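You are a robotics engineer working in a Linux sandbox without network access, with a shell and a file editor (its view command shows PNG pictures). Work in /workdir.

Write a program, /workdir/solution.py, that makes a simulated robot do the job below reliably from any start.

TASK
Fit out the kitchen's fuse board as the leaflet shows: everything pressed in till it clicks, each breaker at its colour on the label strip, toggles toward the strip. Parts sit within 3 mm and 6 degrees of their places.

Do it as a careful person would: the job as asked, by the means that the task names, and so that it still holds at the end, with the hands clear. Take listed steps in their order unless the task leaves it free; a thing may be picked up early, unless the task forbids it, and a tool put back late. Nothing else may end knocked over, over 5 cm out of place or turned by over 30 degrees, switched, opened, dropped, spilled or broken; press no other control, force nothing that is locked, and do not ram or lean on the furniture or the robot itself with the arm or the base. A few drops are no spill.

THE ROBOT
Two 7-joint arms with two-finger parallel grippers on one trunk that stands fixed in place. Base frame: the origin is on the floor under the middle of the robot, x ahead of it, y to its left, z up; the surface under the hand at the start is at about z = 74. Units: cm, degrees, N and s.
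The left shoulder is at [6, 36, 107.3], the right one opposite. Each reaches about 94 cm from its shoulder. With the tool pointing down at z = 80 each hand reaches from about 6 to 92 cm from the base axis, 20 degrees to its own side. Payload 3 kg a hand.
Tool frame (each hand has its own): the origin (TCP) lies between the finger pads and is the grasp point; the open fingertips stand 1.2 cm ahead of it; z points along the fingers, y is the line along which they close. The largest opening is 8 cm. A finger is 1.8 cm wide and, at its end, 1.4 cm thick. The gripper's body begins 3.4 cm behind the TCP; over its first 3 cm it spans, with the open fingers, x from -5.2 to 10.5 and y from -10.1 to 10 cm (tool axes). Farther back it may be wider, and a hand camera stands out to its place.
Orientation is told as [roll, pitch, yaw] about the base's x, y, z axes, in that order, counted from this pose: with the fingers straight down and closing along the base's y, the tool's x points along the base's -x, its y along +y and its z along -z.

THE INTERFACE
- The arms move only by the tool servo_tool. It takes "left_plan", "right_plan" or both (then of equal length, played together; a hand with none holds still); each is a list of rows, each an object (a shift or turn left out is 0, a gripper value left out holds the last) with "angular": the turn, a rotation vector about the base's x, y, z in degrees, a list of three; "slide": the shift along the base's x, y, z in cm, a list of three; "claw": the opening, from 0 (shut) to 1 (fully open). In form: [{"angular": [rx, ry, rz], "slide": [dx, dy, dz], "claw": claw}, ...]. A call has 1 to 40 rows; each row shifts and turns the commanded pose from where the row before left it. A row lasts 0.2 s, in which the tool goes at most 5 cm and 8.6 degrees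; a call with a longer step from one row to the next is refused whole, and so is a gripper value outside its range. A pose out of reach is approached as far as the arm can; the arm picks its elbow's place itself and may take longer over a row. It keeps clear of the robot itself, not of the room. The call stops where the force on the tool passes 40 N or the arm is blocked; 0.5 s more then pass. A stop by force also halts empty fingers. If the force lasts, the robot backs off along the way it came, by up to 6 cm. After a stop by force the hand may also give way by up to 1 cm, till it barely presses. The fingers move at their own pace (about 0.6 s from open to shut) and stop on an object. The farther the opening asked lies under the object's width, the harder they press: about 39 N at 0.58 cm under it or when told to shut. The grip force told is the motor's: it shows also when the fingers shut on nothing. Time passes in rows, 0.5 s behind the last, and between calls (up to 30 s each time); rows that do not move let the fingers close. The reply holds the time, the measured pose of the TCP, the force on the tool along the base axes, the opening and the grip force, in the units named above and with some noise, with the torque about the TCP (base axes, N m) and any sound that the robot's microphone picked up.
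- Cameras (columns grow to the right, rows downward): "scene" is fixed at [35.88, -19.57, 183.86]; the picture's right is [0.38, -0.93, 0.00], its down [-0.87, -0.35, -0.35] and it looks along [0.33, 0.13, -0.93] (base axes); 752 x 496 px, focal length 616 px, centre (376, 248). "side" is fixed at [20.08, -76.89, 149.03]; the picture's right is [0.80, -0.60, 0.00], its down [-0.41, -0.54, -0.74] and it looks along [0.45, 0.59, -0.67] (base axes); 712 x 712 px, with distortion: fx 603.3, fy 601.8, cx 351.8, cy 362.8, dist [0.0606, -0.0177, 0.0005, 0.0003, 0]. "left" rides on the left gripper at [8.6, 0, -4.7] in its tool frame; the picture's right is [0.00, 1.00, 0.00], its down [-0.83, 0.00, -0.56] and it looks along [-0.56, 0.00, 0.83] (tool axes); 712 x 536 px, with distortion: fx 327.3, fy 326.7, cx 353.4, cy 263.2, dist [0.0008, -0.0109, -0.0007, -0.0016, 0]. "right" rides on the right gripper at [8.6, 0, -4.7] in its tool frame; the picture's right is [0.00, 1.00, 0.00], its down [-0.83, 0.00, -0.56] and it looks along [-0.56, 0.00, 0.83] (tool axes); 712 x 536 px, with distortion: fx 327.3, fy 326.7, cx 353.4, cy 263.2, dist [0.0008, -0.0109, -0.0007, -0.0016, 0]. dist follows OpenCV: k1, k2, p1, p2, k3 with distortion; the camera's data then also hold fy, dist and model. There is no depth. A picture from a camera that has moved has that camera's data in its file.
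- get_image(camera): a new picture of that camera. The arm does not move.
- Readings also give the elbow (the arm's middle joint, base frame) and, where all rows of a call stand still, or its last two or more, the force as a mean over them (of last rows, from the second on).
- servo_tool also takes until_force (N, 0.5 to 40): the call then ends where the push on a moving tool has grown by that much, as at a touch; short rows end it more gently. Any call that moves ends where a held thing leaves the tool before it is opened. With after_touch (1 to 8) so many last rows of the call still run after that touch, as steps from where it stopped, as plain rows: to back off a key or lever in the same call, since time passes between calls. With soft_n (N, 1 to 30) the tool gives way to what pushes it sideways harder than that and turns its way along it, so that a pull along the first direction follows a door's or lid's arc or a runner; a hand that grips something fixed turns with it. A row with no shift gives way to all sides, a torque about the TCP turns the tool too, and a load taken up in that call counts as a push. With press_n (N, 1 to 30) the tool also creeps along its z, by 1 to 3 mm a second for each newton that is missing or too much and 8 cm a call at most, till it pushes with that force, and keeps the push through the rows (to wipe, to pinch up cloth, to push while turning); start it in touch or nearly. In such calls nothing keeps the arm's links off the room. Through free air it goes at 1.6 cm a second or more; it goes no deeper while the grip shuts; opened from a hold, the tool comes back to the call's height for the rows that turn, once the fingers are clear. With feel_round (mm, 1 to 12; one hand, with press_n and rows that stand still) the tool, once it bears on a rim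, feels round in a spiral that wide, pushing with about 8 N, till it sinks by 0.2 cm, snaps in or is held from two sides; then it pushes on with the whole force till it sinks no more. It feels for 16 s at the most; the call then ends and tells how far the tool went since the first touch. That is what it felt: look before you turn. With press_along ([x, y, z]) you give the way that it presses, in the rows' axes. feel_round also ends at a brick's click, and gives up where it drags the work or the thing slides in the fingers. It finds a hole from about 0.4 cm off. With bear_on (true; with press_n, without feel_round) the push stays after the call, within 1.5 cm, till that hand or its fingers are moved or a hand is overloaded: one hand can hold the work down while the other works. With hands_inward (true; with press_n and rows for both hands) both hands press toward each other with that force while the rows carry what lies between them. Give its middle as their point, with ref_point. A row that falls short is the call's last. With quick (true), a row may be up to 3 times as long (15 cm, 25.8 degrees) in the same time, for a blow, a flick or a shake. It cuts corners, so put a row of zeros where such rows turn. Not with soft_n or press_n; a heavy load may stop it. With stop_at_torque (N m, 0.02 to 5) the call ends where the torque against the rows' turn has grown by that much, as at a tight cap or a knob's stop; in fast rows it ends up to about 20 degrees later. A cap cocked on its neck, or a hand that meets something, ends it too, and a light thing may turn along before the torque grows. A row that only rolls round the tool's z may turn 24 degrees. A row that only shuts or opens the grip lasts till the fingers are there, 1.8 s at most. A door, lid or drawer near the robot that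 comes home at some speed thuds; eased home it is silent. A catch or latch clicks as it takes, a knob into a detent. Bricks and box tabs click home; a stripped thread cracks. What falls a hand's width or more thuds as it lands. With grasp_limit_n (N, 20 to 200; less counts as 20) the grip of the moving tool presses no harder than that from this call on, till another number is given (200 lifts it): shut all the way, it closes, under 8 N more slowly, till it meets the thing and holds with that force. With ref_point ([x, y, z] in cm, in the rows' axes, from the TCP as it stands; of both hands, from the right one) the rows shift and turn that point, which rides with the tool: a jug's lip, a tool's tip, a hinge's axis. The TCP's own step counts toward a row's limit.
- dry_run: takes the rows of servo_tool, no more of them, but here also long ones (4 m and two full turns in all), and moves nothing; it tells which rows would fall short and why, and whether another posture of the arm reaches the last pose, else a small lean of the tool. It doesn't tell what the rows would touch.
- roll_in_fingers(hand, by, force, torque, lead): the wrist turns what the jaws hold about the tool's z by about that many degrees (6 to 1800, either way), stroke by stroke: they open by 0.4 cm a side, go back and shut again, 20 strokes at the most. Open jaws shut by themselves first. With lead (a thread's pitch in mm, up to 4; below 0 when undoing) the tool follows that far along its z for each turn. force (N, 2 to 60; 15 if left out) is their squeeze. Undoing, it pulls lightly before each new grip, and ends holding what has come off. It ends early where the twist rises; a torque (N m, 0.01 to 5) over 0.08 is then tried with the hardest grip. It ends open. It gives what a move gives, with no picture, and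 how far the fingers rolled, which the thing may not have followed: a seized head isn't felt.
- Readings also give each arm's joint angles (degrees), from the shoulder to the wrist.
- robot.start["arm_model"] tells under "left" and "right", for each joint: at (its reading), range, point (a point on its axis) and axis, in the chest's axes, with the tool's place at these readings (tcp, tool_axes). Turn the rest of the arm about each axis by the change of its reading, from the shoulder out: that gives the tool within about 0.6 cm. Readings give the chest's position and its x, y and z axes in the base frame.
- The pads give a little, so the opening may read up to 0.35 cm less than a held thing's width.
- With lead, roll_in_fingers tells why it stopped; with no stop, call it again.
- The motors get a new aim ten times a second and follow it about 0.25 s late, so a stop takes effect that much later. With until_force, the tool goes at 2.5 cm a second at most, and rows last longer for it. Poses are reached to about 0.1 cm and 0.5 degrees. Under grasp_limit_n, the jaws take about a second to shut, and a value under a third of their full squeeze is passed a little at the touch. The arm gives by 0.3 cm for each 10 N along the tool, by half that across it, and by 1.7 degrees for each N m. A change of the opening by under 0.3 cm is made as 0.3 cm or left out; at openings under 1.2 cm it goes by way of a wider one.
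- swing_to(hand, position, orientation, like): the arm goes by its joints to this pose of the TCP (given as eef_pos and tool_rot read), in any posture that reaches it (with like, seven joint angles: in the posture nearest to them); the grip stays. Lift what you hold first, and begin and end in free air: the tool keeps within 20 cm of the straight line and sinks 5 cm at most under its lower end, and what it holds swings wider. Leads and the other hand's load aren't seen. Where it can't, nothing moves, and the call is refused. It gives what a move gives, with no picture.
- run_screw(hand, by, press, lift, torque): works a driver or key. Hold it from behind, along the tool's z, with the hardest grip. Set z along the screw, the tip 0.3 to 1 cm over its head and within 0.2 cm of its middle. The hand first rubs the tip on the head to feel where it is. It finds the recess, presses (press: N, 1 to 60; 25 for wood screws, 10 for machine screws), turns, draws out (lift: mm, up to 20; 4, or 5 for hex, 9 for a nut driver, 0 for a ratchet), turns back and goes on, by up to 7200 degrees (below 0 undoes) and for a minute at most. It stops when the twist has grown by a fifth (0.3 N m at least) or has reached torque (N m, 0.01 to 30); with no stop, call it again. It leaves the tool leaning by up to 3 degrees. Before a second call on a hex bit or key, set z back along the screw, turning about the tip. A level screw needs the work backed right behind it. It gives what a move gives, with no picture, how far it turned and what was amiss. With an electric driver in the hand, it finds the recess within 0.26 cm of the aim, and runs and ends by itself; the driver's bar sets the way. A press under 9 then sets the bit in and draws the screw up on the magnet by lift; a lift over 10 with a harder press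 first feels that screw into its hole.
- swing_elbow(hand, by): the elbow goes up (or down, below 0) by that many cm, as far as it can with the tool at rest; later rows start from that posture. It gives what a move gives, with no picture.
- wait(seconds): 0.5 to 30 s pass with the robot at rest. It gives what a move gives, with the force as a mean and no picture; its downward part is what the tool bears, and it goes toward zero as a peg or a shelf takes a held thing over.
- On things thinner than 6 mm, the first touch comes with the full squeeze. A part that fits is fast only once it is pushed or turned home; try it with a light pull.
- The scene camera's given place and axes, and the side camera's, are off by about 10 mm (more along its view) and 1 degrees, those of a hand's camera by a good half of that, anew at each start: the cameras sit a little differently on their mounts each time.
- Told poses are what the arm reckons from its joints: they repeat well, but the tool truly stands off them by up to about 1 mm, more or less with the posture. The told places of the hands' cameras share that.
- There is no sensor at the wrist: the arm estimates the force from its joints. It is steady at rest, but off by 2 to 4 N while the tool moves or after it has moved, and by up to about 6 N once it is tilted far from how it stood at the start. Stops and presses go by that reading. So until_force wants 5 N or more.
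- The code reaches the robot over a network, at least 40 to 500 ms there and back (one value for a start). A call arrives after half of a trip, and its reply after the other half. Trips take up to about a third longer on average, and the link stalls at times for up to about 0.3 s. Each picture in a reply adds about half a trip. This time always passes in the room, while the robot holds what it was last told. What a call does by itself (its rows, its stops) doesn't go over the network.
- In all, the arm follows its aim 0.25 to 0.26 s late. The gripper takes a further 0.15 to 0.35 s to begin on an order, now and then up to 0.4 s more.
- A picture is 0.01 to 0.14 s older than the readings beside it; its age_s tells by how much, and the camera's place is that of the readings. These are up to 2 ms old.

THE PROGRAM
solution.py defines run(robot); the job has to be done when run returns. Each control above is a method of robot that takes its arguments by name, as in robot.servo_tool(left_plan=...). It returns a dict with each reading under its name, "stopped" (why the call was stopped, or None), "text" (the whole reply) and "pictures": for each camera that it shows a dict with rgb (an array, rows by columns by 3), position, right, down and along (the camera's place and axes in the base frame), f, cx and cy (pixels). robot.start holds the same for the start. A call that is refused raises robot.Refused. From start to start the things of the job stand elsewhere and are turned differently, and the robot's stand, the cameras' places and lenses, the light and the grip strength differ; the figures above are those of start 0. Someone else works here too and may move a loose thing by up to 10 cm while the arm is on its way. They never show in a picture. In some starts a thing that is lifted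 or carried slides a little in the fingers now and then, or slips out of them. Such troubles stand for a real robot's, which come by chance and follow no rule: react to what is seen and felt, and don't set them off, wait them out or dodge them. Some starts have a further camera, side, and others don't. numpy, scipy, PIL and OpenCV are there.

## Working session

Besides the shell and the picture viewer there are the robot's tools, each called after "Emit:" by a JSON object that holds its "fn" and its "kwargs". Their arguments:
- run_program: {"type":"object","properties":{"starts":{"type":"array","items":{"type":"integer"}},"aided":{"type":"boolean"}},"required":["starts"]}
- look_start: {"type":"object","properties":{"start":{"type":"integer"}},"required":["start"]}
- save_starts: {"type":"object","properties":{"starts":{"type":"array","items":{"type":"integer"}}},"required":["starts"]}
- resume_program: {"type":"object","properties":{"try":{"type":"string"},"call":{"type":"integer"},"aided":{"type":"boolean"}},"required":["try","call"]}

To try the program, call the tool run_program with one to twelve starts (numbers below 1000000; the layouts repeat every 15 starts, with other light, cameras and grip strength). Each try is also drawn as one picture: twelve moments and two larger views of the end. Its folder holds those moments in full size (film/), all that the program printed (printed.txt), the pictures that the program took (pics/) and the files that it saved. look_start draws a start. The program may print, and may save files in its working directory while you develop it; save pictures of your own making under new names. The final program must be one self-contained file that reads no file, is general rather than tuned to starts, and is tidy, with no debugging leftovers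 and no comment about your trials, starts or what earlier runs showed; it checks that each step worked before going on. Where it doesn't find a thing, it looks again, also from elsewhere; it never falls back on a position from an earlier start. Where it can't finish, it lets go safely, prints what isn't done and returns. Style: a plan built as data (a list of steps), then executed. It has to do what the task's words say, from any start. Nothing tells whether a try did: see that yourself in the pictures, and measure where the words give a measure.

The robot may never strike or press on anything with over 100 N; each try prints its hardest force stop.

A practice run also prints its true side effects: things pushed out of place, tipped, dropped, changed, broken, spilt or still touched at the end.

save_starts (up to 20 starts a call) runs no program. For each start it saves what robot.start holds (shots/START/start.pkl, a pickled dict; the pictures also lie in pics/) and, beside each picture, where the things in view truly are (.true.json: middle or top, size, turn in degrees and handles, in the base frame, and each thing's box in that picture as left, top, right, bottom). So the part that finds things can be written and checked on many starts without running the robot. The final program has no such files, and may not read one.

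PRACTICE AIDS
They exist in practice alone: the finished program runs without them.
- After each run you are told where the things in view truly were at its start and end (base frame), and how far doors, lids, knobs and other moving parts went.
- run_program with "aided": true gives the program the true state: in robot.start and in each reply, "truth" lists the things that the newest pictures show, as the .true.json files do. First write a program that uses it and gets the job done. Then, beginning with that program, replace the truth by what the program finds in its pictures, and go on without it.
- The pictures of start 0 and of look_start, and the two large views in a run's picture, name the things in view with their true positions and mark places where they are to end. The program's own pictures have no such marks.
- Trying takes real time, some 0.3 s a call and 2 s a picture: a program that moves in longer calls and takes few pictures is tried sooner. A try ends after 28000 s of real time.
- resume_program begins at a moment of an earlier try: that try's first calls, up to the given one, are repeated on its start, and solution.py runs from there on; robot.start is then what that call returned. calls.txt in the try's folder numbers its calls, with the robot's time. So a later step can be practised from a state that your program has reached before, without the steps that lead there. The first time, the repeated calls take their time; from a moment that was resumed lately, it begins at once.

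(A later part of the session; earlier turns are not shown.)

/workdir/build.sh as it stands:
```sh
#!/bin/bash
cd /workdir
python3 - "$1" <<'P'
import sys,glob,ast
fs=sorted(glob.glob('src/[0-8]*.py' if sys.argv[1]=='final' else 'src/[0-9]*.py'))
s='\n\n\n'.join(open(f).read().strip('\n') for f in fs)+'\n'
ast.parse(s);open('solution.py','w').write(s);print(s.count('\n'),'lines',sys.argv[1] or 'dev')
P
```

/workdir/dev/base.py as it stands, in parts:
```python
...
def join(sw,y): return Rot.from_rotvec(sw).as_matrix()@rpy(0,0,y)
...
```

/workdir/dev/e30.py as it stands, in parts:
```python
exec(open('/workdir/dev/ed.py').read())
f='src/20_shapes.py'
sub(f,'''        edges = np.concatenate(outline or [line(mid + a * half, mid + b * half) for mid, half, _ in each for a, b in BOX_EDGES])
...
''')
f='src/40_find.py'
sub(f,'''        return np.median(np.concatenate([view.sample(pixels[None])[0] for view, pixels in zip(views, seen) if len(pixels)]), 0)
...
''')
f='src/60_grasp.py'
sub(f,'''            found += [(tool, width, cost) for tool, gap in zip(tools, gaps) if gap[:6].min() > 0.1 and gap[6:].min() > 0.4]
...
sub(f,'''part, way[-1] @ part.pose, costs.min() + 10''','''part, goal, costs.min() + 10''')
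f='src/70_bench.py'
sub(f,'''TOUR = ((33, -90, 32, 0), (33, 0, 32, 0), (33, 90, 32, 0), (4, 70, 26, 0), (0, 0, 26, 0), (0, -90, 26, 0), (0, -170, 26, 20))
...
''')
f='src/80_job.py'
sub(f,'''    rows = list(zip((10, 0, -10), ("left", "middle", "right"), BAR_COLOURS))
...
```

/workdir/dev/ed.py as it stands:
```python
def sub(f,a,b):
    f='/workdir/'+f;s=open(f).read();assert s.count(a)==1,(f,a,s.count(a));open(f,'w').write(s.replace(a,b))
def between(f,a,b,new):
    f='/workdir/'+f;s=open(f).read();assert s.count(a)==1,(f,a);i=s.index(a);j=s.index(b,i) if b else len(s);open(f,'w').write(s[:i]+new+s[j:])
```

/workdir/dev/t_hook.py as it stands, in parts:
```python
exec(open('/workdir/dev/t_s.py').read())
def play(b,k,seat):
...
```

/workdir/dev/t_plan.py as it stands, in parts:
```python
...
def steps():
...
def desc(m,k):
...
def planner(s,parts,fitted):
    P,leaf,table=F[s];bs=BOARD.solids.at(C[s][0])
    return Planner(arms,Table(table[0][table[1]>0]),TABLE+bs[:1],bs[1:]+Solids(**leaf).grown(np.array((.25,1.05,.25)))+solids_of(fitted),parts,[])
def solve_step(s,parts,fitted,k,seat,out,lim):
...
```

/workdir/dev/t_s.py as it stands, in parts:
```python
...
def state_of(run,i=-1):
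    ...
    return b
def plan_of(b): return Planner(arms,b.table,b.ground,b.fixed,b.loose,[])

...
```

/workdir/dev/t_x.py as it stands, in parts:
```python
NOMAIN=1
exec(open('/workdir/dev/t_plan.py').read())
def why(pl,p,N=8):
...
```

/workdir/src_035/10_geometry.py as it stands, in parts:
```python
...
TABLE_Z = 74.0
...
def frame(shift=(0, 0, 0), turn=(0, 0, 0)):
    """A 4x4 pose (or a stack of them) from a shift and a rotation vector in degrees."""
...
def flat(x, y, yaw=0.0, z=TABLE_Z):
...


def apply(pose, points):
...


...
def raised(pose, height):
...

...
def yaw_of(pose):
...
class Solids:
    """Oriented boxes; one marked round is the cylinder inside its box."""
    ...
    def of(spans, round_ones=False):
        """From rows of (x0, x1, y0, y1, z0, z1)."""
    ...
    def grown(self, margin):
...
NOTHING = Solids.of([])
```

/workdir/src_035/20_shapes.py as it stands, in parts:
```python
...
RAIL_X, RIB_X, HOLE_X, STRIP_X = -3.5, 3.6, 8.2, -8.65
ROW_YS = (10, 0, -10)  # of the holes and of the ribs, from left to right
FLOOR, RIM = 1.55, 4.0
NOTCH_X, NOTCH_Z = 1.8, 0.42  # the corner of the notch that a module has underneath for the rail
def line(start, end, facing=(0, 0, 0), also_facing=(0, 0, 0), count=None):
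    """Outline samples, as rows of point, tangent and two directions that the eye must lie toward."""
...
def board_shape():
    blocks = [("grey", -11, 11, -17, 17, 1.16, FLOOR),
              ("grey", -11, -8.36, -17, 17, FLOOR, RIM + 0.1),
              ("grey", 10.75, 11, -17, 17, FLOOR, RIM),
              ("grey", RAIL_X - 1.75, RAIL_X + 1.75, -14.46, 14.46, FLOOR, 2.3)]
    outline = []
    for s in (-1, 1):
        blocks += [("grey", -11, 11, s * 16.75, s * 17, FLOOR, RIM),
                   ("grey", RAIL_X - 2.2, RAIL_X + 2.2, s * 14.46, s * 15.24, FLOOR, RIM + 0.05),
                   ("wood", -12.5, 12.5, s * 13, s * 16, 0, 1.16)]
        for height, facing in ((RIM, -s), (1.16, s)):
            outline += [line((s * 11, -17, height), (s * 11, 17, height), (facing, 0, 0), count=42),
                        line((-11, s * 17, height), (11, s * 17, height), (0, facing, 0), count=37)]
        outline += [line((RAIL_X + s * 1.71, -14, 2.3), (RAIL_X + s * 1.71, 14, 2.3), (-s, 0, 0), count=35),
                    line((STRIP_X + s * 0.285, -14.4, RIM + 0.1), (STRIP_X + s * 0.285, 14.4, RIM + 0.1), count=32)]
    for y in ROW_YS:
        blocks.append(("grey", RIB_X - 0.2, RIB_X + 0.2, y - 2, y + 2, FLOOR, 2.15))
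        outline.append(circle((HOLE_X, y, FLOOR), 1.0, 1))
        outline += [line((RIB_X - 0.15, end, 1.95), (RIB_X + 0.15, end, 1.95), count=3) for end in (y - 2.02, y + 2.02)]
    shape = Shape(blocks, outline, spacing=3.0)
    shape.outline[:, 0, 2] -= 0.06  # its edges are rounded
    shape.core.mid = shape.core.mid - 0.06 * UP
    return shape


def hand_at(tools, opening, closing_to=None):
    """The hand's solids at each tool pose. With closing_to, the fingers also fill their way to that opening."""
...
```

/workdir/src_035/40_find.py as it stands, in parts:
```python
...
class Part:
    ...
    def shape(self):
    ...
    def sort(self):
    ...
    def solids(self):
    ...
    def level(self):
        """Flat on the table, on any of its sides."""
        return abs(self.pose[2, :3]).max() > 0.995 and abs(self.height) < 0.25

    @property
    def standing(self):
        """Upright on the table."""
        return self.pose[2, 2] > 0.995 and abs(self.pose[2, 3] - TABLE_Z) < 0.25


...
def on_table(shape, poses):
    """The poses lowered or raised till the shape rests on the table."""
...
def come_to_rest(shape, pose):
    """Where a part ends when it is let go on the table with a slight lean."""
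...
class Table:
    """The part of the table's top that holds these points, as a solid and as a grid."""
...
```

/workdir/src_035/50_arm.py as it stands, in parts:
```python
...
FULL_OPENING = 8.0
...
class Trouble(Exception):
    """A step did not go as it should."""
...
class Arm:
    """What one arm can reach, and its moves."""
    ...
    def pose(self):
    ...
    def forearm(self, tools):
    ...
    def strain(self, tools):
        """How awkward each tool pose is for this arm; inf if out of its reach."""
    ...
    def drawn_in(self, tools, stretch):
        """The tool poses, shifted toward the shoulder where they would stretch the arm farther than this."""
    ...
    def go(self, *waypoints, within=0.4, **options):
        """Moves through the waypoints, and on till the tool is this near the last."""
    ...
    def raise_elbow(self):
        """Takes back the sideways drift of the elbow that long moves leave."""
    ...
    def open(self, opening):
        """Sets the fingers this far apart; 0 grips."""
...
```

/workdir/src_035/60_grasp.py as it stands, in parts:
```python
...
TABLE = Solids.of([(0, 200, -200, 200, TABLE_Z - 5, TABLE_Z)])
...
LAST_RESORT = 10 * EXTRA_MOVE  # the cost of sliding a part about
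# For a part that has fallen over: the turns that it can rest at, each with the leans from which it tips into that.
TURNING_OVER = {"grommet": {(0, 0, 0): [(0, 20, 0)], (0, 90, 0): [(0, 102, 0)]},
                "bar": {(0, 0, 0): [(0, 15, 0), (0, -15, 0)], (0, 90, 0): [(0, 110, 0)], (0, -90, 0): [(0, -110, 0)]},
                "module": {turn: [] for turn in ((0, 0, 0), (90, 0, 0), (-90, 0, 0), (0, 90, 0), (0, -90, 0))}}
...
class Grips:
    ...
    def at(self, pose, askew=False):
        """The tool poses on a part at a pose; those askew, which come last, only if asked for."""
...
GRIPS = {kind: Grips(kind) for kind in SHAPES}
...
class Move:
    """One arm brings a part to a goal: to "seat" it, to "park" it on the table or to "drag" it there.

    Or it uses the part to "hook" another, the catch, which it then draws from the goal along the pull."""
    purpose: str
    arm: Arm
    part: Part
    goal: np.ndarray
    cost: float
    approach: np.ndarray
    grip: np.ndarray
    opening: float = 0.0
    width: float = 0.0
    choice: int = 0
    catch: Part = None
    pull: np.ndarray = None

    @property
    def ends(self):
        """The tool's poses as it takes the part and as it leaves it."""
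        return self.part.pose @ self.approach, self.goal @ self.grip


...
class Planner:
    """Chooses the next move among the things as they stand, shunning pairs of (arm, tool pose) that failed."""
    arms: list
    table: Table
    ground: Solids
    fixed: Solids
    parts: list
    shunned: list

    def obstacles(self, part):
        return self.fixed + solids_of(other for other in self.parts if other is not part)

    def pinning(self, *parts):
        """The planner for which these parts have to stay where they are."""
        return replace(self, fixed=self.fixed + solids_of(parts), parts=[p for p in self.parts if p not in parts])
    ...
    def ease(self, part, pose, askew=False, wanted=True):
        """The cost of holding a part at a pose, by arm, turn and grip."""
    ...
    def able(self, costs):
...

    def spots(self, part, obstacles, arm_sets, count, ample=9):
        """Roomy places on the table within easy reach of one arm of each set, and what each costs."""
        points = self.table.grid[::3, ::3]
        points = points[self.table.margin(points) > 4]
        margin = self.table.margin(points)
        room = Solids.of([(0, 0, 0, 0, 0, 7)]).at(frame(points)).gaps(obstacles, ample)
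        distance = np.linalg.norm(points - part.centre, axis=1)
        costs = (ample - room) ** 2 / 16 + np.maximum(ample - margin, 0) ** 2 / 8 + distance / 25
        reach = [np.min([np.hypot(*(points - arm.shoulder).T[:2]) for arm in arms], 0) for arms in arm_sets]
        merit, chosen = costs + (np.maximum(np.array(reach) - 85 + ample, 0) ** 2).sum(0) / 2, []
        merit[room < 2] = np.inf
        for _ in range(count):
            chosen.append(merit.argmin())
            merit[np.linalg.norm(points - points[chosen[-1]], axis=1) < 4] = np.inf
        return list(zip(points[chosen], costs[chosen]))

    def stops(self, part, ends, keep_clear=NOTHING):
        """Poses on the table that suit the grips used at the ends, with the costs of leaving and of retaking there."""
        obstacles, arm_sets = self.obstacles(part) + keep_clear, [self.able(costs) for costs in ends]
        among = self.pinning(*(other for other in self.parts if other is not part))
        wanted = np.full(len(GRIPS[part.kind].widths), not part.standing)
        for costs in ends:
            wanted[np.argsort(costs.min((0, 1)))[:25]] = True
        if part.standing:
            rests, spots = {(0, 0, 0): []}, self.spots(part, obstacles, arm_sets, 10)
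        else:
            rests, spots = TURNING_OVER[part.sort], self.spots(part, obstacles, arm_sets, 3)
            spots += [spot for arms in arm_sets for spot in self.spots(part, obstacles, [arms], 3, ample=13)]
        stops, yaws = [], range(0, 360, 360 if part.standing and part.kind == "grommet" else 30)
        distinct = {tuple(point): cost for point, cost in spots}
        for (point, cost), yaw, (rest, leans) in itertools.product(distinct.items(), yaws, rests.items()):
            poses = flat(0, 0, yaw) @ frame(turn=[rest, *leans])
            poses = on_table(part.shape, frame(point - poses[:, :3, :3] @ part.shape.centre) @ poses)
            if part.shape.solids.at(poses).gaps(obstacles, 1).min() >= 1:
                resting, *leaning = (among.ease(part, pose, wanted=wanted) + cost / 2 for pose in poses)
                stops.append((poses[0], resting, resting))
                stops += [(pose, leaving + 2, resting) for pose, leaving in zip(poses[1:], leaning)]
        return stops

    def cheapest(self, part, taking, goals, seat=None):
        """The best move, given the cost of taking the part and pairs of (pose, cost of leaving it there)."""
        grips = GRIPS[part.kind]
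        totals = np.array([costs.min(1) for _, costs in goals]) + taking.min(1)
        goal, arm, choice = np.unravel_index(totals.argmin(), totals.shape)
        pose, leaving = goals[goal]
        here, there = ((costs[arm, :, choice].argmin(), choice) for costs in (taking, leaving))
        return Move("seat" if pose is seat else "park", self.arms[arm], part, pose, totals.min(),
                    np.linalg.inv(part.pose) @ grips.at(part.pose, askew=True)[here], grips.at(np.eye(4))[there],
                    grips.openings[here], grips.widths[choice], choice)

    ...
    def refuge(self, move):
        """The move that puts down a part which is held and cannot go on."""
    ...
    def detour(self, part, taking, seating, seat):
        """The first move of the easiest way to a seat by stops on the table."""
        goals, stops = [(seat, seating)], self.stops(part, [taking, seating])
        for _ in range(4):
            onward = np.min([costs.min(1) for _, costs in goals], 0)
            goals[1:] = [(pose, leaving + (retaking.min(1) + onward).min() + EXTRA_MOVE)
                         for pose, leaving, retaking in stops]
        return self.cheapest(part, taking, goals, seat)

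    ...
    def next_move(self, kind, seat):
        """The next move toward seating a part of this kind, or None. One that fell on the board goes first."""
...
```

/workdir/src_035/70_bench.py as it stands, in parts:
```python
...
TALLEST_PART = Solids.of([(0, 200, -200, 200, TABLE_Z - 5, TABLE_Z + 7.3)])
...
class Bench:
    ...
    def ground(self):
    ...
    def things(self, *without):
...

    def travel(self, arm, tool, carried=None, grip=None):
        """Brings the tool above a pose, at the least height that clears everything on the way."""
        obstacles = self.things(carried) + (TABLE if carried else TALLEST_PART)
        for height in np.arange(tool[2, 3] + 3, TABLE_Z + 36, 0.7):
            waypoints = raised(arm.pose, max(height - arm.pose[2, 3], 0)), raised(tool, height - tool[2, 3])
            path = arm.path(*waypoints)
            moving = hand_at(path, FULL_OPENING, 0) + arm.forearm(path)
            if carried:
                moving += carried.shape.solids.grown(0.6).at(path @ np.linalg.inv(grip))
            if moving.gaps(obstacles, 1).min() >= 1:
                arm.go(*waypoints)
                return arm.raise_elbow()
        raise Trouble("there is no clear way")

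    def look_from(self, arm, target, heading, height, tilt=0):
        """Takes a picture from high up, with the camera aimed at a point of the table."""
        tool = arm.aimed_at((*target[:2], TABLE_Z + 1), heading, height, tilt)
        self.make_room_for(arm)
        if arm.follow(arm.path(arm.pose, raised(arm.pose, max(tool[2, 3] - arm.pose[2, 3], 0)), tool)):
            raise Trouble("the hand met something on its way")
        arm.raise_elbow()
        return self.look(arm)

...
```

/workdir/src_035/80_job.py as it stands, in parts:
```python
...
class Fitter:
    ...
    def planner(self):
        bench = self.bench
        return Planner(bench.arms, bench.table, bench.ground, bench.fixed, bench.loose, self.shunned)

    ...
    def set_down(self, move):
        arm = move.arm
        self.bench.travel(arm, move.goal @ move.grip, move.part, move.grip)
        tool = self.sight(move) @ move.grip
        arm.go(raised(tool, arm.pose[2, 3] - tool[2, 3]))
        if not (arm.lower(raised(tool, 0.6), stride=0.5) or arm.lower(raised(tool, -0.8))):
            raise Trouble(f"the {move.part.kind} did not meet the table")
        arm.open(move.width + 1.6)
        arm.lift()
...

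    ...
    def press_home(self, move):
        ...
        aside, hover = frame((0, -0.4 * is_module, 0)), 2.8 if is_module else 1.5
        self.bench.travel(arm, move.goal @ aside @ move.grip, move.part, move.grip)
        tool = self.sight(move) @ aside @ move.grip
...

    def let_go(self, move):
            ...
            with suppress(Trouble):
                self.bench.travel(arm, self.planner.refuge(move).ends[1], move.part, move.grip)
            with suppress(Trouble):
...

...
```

View /workdir/v/a.png

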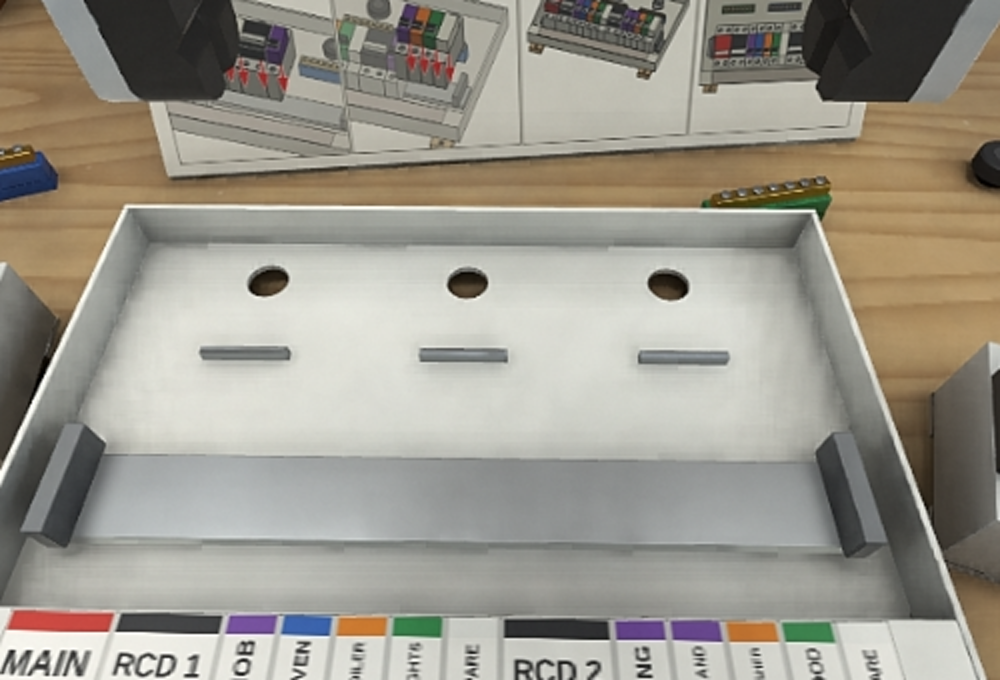

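```bash
cd /workdir; export OMP_NUM_THREADS=1; python3 - <<'E'
exec(open('dev/ed.py').read())
sub('src/40_find.py','''        """Flat on the table, on any of its sides."""
        return abs(self.pose[2, :3]).max() > 0.995 and abs(self.height) < 0.25
''','''        """Flat on the table or on the tray's floor, on any of its sides."""
        return abs(self.pose[2, :3]).max() > 0.995 and min(abs(self.height), abs(self.height - FLOOR)) < 0.25
''')
sub('src/40_find.py','''        """Upright on the table."""
        return self.pose[2, 2] > 0.995 and abs(self.pose[2, 3] - TABLE_Z) < 0.25
''','''        return self.level and self.pose[2, 2] > 0.995
''')
sub('src/60_grasp.py','''# For a part that has fallen over:''','''TRAY_SPOTS = [(0.6, y, FLOOR) for y in range(-12, 13, 2)]  # between rail and ribs, for handing small parts over
# For a part that has fallen over:''')
sub('src/60_grasp.py','''to "park" it on the table or to "drag" it there.''','''to "park" it for a while or to "drag" it there.''')
sub('src/60_grasp.py','''    table: Table
    ground: Solids
''','''    table: Table
    board: np.ndarray
    ground: Solids
''')
between('src/60_grasp.py','    def spots(self','    def cheapest(','''    def spots(self, part, obstacles, arm_sets, count, ample=9):
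        """Roomy places well inside the table and within easy reach of one arm of each set, and what each costs."""
        points = self.table.grid[::3, ::3]
        points = points[self.table.margin(points) > 4]
        margin = self.table.margin(points)
        room = Solids.of([(0, 0, 0, 0, 0, 7)]).at(frame(points)).gaps(obstacles + self.ground[1:], ample)
        distance = np.linalg.norm(points - part.centre, axis=1)
        costs = (ample - room) ** 2 / 16 + np.maximum(17 - margin, 0) ** 2 / 16 + distance / 25
        reach = [np.min([np.hypot(*(points - arm.shoulder).T[:2]) for arm in arms], 0) for arms in arm_sets]
        merit, chosen = costs + (np.maximum(np.array(reach) - 85 + ample, 0) ** 2).sum(0) / 2, []
        merit[room < 2] = np.inf
        for _ in range(count):
            chosen.append(merit.argmin())
            merit[np.linalg.norm(points - points[chosen[-1]], axis=1) < 4] = np.inf
        return list(zip(points[chosen], costs[chosen]))

    def stops(self, part, ends, keep_clear=NOTHING, also=()):
        """Resting poses that suit the grips used at the ends, with the costs of leaving and of retaking there."""
        obstacles, arm_sets = self.obstacles(part) + keep_clear, [self.able(costs) for costs in ends]
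        among = self.pinning(*(other for other in self.parts if other is not part))
        wanted = np.full(len(GRIPS[part.kind].widths), not part.standing)
        for costs in ends:
            wanted[np.argsort(costs.min((0, 1)))[:25]] = True
        if part.standing:
            rests, spots = {(0, 0, 0): []}, self.spots(part, obstacles, arm_sets, 10) + [(point, 0) for point in also]
        else:
            rests, spots = TURNING_OVER[part.sort], self.spots(part, obstacles, arm_sets, 3)
            spots += [spot for arms in arm_sets for spot in self.spots(part, obstacles, [arms], 3, ample=13)]
        stops, yaws = [], range(0, 360, 360 if part.standing and part.kind == "grommet" else 30)
        distinct = {tuple(point): cost for point, cost in spots}
        for (point, cost), yaw, (rest, leans) in itertools.product(distinct.items(), yaws, rests.items()):
            poses = flat(0, 0, yaw_of(self.board) + yaw) @ frame(turn=[rest, *leans])
            poses = on_table(part.shape, frame(point - poses[:, :3, :3] @ part.shape.centre) @ poses)
            poses = raised(poses, point[2] - TABLE_Z)
            if part.shape.solids.at(poses).gaps(obstacles, 1).min() >= 0.8:
                resting, *leaning = (among.ease(part, pose, wanted=wanted) + cost / 2 for pose in poses)
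                stops.append((poses[0], resting, resting))
                stops += [(pose, leaving + 2, resting) for pose, leaving in zip(poses[1:], leaning)]
        return stops

''')
sub('src/60_grasp.py','''by stops on the table."""
        goals, stops = [(seat, seating)], self.stops(part, [taking, seating])
''','''by stops on the table or in the tray."""
        tray = [] if part.sort == "module" else apply(self.board, TRAY_SPOTS)
        goals, stops = [(seat, seating)], self.stops(part, [taking, seating], also=tray)
''')
between('src/70_bench.py','    def travel(self','    def look_from(','''    def travel(self, arm, tool):
        """Brings the empty hand above a pose, at the least height that clears everything on the way."""
        obstacles = self.things() + TALLEST_PART
        for height in np.arange(tool[2, 3] + 3, TABLE_Z + 36, 0.7):
            waypoints = raised(arm.pose, max(height - arm.pose[2, 3], 0)), raised(tool, height - tool[2, 3])
            path = arm.path(*waypoints)
            if (hand_at(path, FULL_OPENING, 0) + arm.forearm(path)).gaps(obstacles, 1).min() >= 1:
                arm.go(*waypoints)
                return arm.raise_elbow()
        raise Trouble("there is no clear way")

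    def way_over(self, move, path):
        """The tool's path, raised in one hump that just lets the held part pass over everything; or None."""
        obstacles, lifts = self.things(move.part) + TABLE, np.arange(0, 28, 0.7)
        tools = raised(path[:, None], lifts[:, None]).reshape(-1, 4, 4)
        moving = (hand_at(tools, FULL_OPENING, 0), move.arm.forearm(tools),
                  move.part.shape.solids.grown(0.6).at(tools @ np.linalg.inv(move.grip)))
        gaps = np.concatenate([solids.gaps(obstacles, 1).reshape(len(path), len(lifts), -1) for solids in moving], 2)
        blocked = gaps.min(2) < 1
        if blocked[:, -1].any():
            return None
        heights = ndimage.maximum_filter1d(path[:, 2, 3] + (blocked * (lifts + 0.7)).max(1), 3)
        heights = np.minimum(np.maximum.accumulate(heights), np.maximum.accumulate(heights[::-1])[::-1])
        return raised(path, (heights - path[:, 2, 3])[:, None])

    def hazard(self, move, way):
        """How long a way is, counting much more where the held part is high up near the table's edge."""
        places = (np.r_[[move.arm.pose], way] @ np.linalg.inv(move.grip))[:, :3, 3]
        bounce = 1.5 + 0.4 * (places[1:, 2] - TABLE_Z)
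        return np.linalg.norm(np.diff(places, axis=0), axis=1) @ (0.01 + np.exp(-self.table.margin(places[1:]) / bounce))

    def carry(self, move, tool):
        """Brings a held part above a pose: low, and keeping away from the table's edge."""
        arm, ends = move.arm, (move.arm.pose, raised(tool, 3))
        straight, inner_x = arm.path(*ends), max(end[0, 3] for end in ends)
        bends = straight[len(straight) * np.array([1, 2, 4, 5]) // 6]
        bends[:, 0, 3] = inner_x
        paths = [straight] + [arm.path(ends[0], bend, ends[1]) for bend in arm.drawn_in(bends, 70)]
        ways = [way for way in (self.way_over(move, path) for path in paths) if way is not None]
        if not ways:
            raise Trouble("there is no clear way")
        arm.go(*min(ways, key=lambda way: self.hazard(move, way)))
        arm.raise_elbow()

''')
s=open('src/80_job.py').read()
s=s.replace('self.bench.travel(arm, move.goal @ move.grip, move.part, move.grip)','self.bench.carry(move, move.goal @ move.grip)')
s=s.replace('self.bench.travel(arm, move.goal @ aside @ move.grip, move.part, move.grip)','self.bench.carry(move, move.goal @ aside @ move.grip)')
s=s.replace('self.bench.travel(arm, self.planner.refuge(move).ends[1], move.part, move.grip)','self.bench.carry(move, self.planner.refuge(move).ends[1])')
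s=s.replace('Planner(bench.arms, bench.table, bench.ground,','Planner(bench.arms, bench.table, bench.board, bench.ground,')
open('src/80_job.py','w').write(s)
sub('dev/t_s.py','Planner(arms,b.table,b.ground','Planner(arms,b.table,b.board,b.ground')
sub('dev/t_plan.py','Table(table[0][table[1]>0]),TABLE','Table(table[0][table[1]>0]),C[s][0],TABLE')
E
grep -n "travel\|carry(" src/8*.py src/7*.py; awk 'length>120' src/[0-8]*.py; cat dev/t_x.py | head -30
```

```text
src/80_job.py:56:        self.bench.travel(arm, part.pose @ move.approach)
src/80_job.py:99:        self.bench.carry(move, move.goal @ move.grip)
src/80_job.py:113:        self.bench.carry(move, move.goal @ move.grip)
src/80_job.py:140:        self.bench.carry(move, move.goal @ aside @ move.grip)
src/80_job.py:172:                self.bench.carry(move, self.planner.refuge(move).ends[1])
src/70_bench.py:46:    def travel(self, arm, tool):
src/70_bench.py:77:    def carry(self, move, tool):
src/70_bench.py:116:                self.travel(arm, raised(arm.aimed_at(point, azimuth - arm.outward * turn, 13), -3))
        return np.linalg.norm(np.diff(places, axis=0), axis=1) @ (0.01 + np.exp(-self.table.margin(places[1:]) / bounce))
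NOMAIN=1
exec(open('/workdir/dev/t_plan.py').read())
def why(pl,p,N=8):
    g=GRIPS[p.kind];T=g.at(p.pose,True);print(p.kind,p.centre,yaw_of(p.pose))
    for a in arms:
        st=a.stretch(T);tw=a.bearing(T)[2]
        ok=np.isfinite(g.costs)&np.isfinite(a.strain(T))&(abs(T[...,2,1])<.7)
        if not ok.any(): continue
        idx=np.argwhere(ok);h=hand_at(T[ok],g.openings[ok],np.broadcast_to(g.widths,ok.shape)[ok]);h=h.grown(np.tile(0.2*(FINGER_SIDES==0),ok.sum())[:,None]);fa=a.forearm(T[ok])
        G=lambda o:np.c_[h.gaps(o,3).reshape(ok.sum(),-1),fa.gaps(o,3)]
        gr,fx,al=G(pl.ground),G(pl.fixed),G(solids_of(q for q in pl.parts if q is not p))
        good=np.flatnonzero(gr.min(1)>=.08);print(a.side,ok.sum(),len(good))
        for k in good[np.argsort(-(np.minimum(fx.min(1),.5)+.1*np.minimum(al.min(1),.5))[good])][:N]:
            i,j=idx[k];print('  ',i,'w%.2f tilt %.0f st %.1f twist %.0f'%(g.widths[j],tilt_of(T[i,j]),st[i,j],tw[i,j]),g.tools[0,j,:3,3].round(1),'fixed %.1f (box %d) loose %.1f (box %d)'%(fx[k].min(),fx[k].argmin(),al[k].min(),al[k].argmin()))
if 'NOX' not in globals():
    parts=[Part(k,p) for k,p in F[44][0]];pl=planner(44,parts,[])
    why(pl,[q for q in parts if q.kind=='green bar'][0])
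    for q in parts:
        if q.kind=='blue bar': print(q.centre,pl.taking(q).min(),pl.taking(q,*parts).min())
```

```bash
cd /workdir; export OMP_NUM_THREADS=1; python3 - <<'E'
exec(open('dev/ed.py').read())
sub('src/70_bench.py','''        bounce = 1.5 + 0.4 * (places[1:, 2] - TABLE_Z)
        return np.linalg.norm(np.diff(places, axis=0), axis=1) @ (0.01 + np.exp(-self.table.margin(places[1:]) / bounce))
''','''        falling_off = np.exp(-self.table.margin(places) / (1.5 + 0.4 * abs(places[:, 2] - TABLE_Z)))
        return np.linalg.norm(np.diff(places, axis=0), axis=1) @ (0.01 + falling_off[1:])
''')
sub('src/70_bench.py','''        straight, inner_x = arm.path(*ends), max(end[0, 3] for end in ends)
        bends = straight[len(straight) * np.array([1, 2, 4, 5]) // 6]
        bends[:, 0, 3] = inner_x
        paths = [straight] + [arm.path(ends[0], bend, ends[1]) for bend in arm.drawn_in(bends, 70)]
''','''        straight = arm.path(*ends)
        bends = straight[len(straight) * np.array([1, 2, 4, 5]) // 6]
        bends[:, 0, 3] = max(end[0, 3] for end in ends)
        bends = arm.drawn_in(bends, 70)
        paths = [straight] + [arm.path(ends[0], bend, ends[1]) for bend in bends[np.isfinite(arm.strain(bends))]]
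''')
E
cat > dev/t_carry.py <<'E'
exec(open('/workdir/dev/t_s.py').read())
Arm.pose=property(lambda s:s.at);Arm.raise_elbow=lambda s:None
def go(s,*w,**k): s.way=np.array(w)
Arm.go=go
def old(b,m,tool):
    arm=m.arm;ob=b.things(m.part)+TABLE
    for h in np.arange(tool[2,3]+3,110,.7):
        p=arm.path(raised(arm.pose,max(h-arm.pose[2,3],0)),raised(tool,h-tool[2,3]))
        if (hand_at(p,8.,0)+arm.forearm(p)+m.part.shape.solids.grown(.6).at(p@np.linalg.inv(m.grip))).gaps(ob,1).min()>=1: return p
def risk(b,m,w):
    P=(np.r_[[m.arm.pose],w]@np.linalg.inv(m.grip))[:,:3,3];L=np.linalg.norm(np.diff(P,axis=0),axis=1);return b.hazard(m,w)-.01*L.sum(),L.sum()
V='-v' in sys.argv
for run in [a for a in sys.argv[1:] if a!='-v']:
    b=state_of(run,0);tot=np.zeros(5);t0=time.time();tc=0;parks=[]
    for k,seat in steps():
        for it in range(10):
            m=plan_of(b).next_move(k,b.board@seat)
            if m is None: print('NONE',k);break
            if m.purpose in('seat','park'):
                m.arm.at=m.part.pose@m.approach;t=time.time();b.carry(m,m.goal@m.grip);tc=max(tc,time.time()-t);w=m.arm.way
                o=old(b,m,m.goal@m.grip);r=np.r_[risk(b,m,o),risk(b,m,w),1];tot+=r
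                P=(w@np.linalg.inv(m.grip))[:,:3,3]
                if V: print(desc(m,k),'risk %.1f>%.1f'%(r[0],r[2]),'z',' '.join('%.0f/%.0f'%(x,z-74) for x,_,z in P[::2]))
                if m.purpose=='park': parks.append('%s(%.0f,%.0f)'%(m.part.sort[0],*m.goal[:2,3]))
            m.part.pose=m.goal if m.purpose!='park' or Part(m.part.kind,m.goal).level else come_to_rest(m.part.shape,m.goal)
            if m.purpose=='seat': b.loose.remove(m.part);b.fitted.append(m.part);break
    print(run,'moves %d risk %.1f>%.1f length %.0f>%.0f'%tuple(tot[[4,0,2,1,3]]),'t%.0f carry%.1f'%(time.time()-t0,tc),' '.join(parks),flush=True)
E
python3 dev/t_carry.py -v 034_start106
```

```text
  grommet: r (72,-64) w3.0/4.6 o0.0 20/13/59.6 -> seat 20/15/68.6 c2.8 risk 1.4>0.6 z 72/4 75/8 78/9 82/9 83/6 83/6 83/6 83/6 83/6 83/6
  grommet: r (90,-57) w3.0/4.6 o0.0 25/166/71.4 -> seat 25/180/64.8 c9.3 risk 1.0>0.6 z 90/2 89/4 88/5 87/6 85/6 84/6 83/6
  grommet: l (82,25) w3.0/4.6 o0.0 15/-78/67.2 -> park[76. -7.] up0 15/-14/69.3 c8.2 risk 0.3>0.2 z 82/5 81/8 80/8 78/8 77/7 76/5
  grommet: r (76,-7) w3.0/4.6 o0.0 5/-14/66.0 -> seat 5/0/68.1 c1.1 risk 0.1>0.0 z 76/4 78/4 80/4 82/5
  green bar: r (89,-43) w7.0/8.0 o0.0 15/196/70.9 -> seat 15/180/65.9 c6.9 risk 0.6>0.5 z 89/5 87/6 85/6 83/6 81/5 80/5
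  blue bar: l (84,18) w7.0/8.0 o0.0 20/-151/67.7 -> park[ 76. -11.] up0 20/-179/70.9 c11.7 risk 0.8>0.3 z 84/2 82/8 80/9 78/7 77/6
  blue bar: r (76,-11) w7.0/8.0 o0.0 0/0/65.9 -> seat 0/0/67.0 c0.2 risk 0.0>0.0 z 76/6 78/6
  blue bar: l (79,9) w7.0/8.0 o0.0 5/-7/68.7 -> park[61. -7.] up0 5/0/60.6 c17.4 risk 2.1>1.2 z 79/4 77/7 75/9 70/9 64/6
  blue bar: r (61,-7) w7.0/8.0 o0.0 0/0/53.9 -> seat 0/0/65.1 c0.3 risk 1.5>1.3 z 61/6 67/6 73/6 79/6 79/6 79/6
  red module: r (72,2) w4.5/6.1 o0.3 0/89/67.3 -> seat 0/90/64.0 c0.0 risk 0.1>0.1 z 72/6 72/6
  black module: r (77,-42) w4.5/6.1 o0.3 0/73/62.7 -> seat 0/90/62.6 c0.0 risk 1.2>0.5 z 77/7 77/9 77/9 77/9 77/9 74/11
  purple module: r (64,-45) w4.5/6.1 o0.3 0/95/50.4 -> seat 0/90/61.6 c0.9 risk 4.6>1.4 z 64/2 69/9 72/9 72/9 72/9 72/9 72/11
  blue module: r (64,18) w4.5/6.1 o0.3 5/113/70.3 -> seat 5/90/60.4 c2.3 risk 4.4>2.9 z 64/9 68/9 71/9 71/11 71/11 72/11
  orange module: r (75,-47) w4.5/6.1 o0.3 0/95/61.3 -> seat 0/90/60.4 c0.9 risk 1.5>0.6 z 75/2 75/8 75/9 75/9 75/9 73/11
  green module: r (69,-36) w4.5/6.1 o0.3 0/86/54.7 -> seat 0/90/59.8 c0.9 risk 1.8>0.7 z 69/6 72/6 72/6 72/11
  white module: r (77,-54) w4.5/6.1 o0.3 0/120/64.4 -> seat 0/90/59.3 c0.9 risk 1.3>0.4 z 77/2 77/2 77/6 77/6 77/6 77/6 72/11
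  black module: r (64,8) w4.5/6.1 o0.3 0/95/64.4 -> seat 0/90/58.7 c0.0 risk 4.2>1.3 z 64/2 69/2 72/11 72/11 72/11 72/11
  purple module: r (65,-53) w4.5/6.1 o0.3 0/92/52.9 -> seat 0/90/58.1 c0.9 risk 3.9>0.5 z 65/2 68/2 72/2 72/6 72/6 72/11
  purple module: r (63,13) w4.5/6.1 o0.3 0/90/66.5 -> seat 0/90/57.8 c0.9 risk 5.7>1.5 z 63/2 67/2 72/2 72/11 72/11 72/11 72/11 72/11
  orange module: l (85,2) w1.7/3.3 o0.1 30/-2/69.6 -> park[68.  8.] up0 30/-29/52.1 c11.5 risk 0.2>0.1 z 85/6 82/3 76/3 71/3
  orange module: r (68,8) w4.5/6.1 o0.3 0/60/67.1 -> seat 0/90/57.6 c0.9 risk 2.9>1.6 z 68/2 72/10 72/11 72/11 72/11 72/11
  green module: l (74,18) w4.5/6.1 o0.3 0/-115/62.2 -> park[68.  8.] up0 0/-119/59.8 c7.8 risk 0.0>0.0 z 74/2 73/2 70/3
  green module: r (68,8) w4.5/6.1 o0.3 0/60/67.1 -> seat 0/90/57.4 c0.9 risk 3.0>1.7 z 68/2 70/10 72/11 72/11 72/11 72/11 72/11
  white module: l (70,32) w4.5/6.1 o0.3 0/-80/55.9 -> park[68.  8.] up0 0/-119/59.8 c8.3 risk 0.1>0.0 z 70/2 70/2 70/2 70/3 69/3
  white module: r (68,8) w4.5/6.1 o0.3 0/60/67.1 -> seat 0/90/57.2 c0.9 risk 3.1>1.7 z 68/2 70/8 72/11 72/11 72/11 72/11 72/11
034_start106 moves 25 risk 45.8>19.9 length 951>923 t20 carry0.4 g(76,-7) b(76,-11) b(61,-7) m(68,8) m(68,8) m(68,8)
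```

```bash
cd /workdir; export OMP_NUM_THREADS=1; python3 - <<'E'
exec(open('dev/ed.py').read())
sub('src/40_find.py','''        """Flat on the table or on the tray's floor, on any of its sides."""
        return abs(self.pose[2, :3]).max() > 0.995 and min(abs(self.height), abs(self.height - FLOOR)) < 0.25
''','''        """Flat on any of its sides."""
        return abs(self.pose[2, :3]).max() > 0.995
''')
sub('src/40_find.py','''        return self.level and self.pose[2, 2] > 0.995
''','''        return self.pose[2, 2] > 0.995
''')
sub('src/20_shapes.py','FLOOR, RIM = 1.55, 4.0','FLOOR, RAIL_TOP, RIM = 1.55, 2.3, 4.0')
sub('src/20_shapes.py','-14.46, 14.46, FLOOR, 2.3)]','-14.46, 14.46, FLOOR, RAIL_TOP)]')
sub('src/20_shapes.py','''        outline += [line((RAIL_X + s * 1.71, -14, 2.3), (RAIL_X + s * 1.71, 14, 2.3), (-s, 0, 0), count=35),
''','''        outline += [line((RAIL_X + s * 1.71, -14, RAIL_TOP), (RAIL_X + s * 1.71, 14, RAIL_TOP), (-s, 0, 0), count=35),
''')
sub('src/60_grasp.py','''TRAY_SPOTS = [(0.6, y, FLOOR) for y in range(-12, 13, 2)]  # between rail and ribs, for handing small parts over
''','''RAIL_SPOTS = [(RAIL_X, y, RAIL_TOP) for y in range(-9, 10, 3)]  # where small parts can change hands inside the tray
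''')
sub('src/60_grasp.py','''by stops on the table or in the tray."""
        tray = [] if part.sort == "module" else apply(self.board, TRAY_SPOTS)
        goals, stops = [(seat, seating)], self.stops(part, [taking, seating], also=tray)
''','''by stops on the table or on the empty rail."""
        rail = [] if part.sort == "module" else apply(self.board, RAIL_SPOTS)
        goals, stops = [(seat, seating)], self.stops(part, [taking, seating], also=rail)
''')
sub('src/60_grasp.py','''part.shape.solids.at(poses).gaps(obstacles, 1).min() >= 0.8:''','''part.shape.solids.at(raised(poses, 1.05)).gaps(obstacles, 1).min() >= 1:''')
E
R1="034_start106 034_start107 034_start108 034_start109 034_start110 029_start100 029_start101 029_start102"; R2="029_start103 029_start104 029_start105 028_start96 028_start97 028_start98 028_start99"
(python3 dev/t_carry.py $R1 > v/p1.txt 2>&1 & python3 dev/t_carry.py $R2 > v/p2.txt 2>&1; wait); cat v/p1.txt v/p2.txt
```

```text
034_start106 moves 25 risk 43.1>17.7 length 942>904 t21 carry0.4 g(72,-8) b(72,-11) b(72,-8) m(68,8) m(68,8) m(68,8)
034_start107 moves 27 risk 64.4>24.5 length 969>957 t28 carry0.4 g(71,-8) b(71,-17) b(71,-11) m(74,28) b(71,-8) m(68,9) m(68,9) m(68,9)
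034_start108 moves 26 risk 52.5>19.8 length 926>894 t24 carry0.4 g(71,-8) b(71,-11) b(71,-11) b(71,-11) m(68,7) m(68,9) m(68,9)
034_start109 moves 27 risk 64.9>24.8 length 979>947 t24 carry0.3 g(72,-8) g(72,-26) b(76,-63) b(72,-11) b(72,-8) m(69,8) m(69,8) m(69,8)
034_start110 moves 28 risk 57.0>21.1 length 992>964 t25 carry0.4 g(71,-8) g(71,-26) b(71,-26) b(71,-11) m(81,27) b(71,-11) m(68,9) m(68,9) m(68,9)
029_start100 moves 25 risk 56.8>18.9 length 970>950 t25 carry0.7 g(71,-8) b(71,-11) m(77,27) m(68,7) m(68,7) m(68,9)
029_start101 moves 25 risk 55.4>25.5 length 961>938 t23 carry0.4 g(72,-8) b(72,-8) m(82,30) b(72,-11) m(68,8) m(68,9)
029_start102 moves 26 risk 54.5>21.2 length 922>896 t24 carry0.4 g(71,-8) b(71,-11) b(71,-11) b(71,-8) m(68,8) m(68,8) m(68,8)
029_start103 moves 24 risk 51.1>22.9 length 868>844 t15 carry0.3 b(71,-4) b(71,-4) m(68,13) m(68,13) m(68,13)
029_start104 moves 27 risk 56.6>20.3 length 973>945 t28 carry0.5 g(71,-8) m(78,-57) m(72,-57) b(71,-11) b(71,-8) b(71,-14) m(68,9) m(68,9)
029_start105 moves 26 risk 60.0>21.5 length 956>927 t24 carry0.6 g(71,-8) b(71,-11) b(71,-8) b(71,-11) m(68,7) m(68,7) m(68,7)
028_start96 moves 26 risk 69.7>27.8 length 967>943 t24 carry0.6 g(71,-8) g(71,-26) m(76,-64) b(71,-8) b(71,-11) m(68,8) m(68,8)
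028_start97 moves 25 risk 55.8>17.5 length 913>875 t20 carry0.4 g(71,-8) b(71,-8) b(71,-8) m(69,8) m(69,8) m(69,8)
028_start98 moves 26 risk 59.8>25.3 length 991>968 t26 carry0.3 g(72,-8) g(72,-26) b(72,-11) m(78,27) b(72,-8) m(72,3) m(69,8)
028_start99 moves 27 risk 57.2>19.0 length 939>924 t31 carry0.6 m(75,29) g(71,-8) b(71,-23) b(71,-14) b(71,-14) m(68,8) m(68,8) m(68,8)
```

```bash
cd /workdir; awk 'length>120' src/[0-8]*.py; ./build.sh
```

```text
1987 lines dev
```

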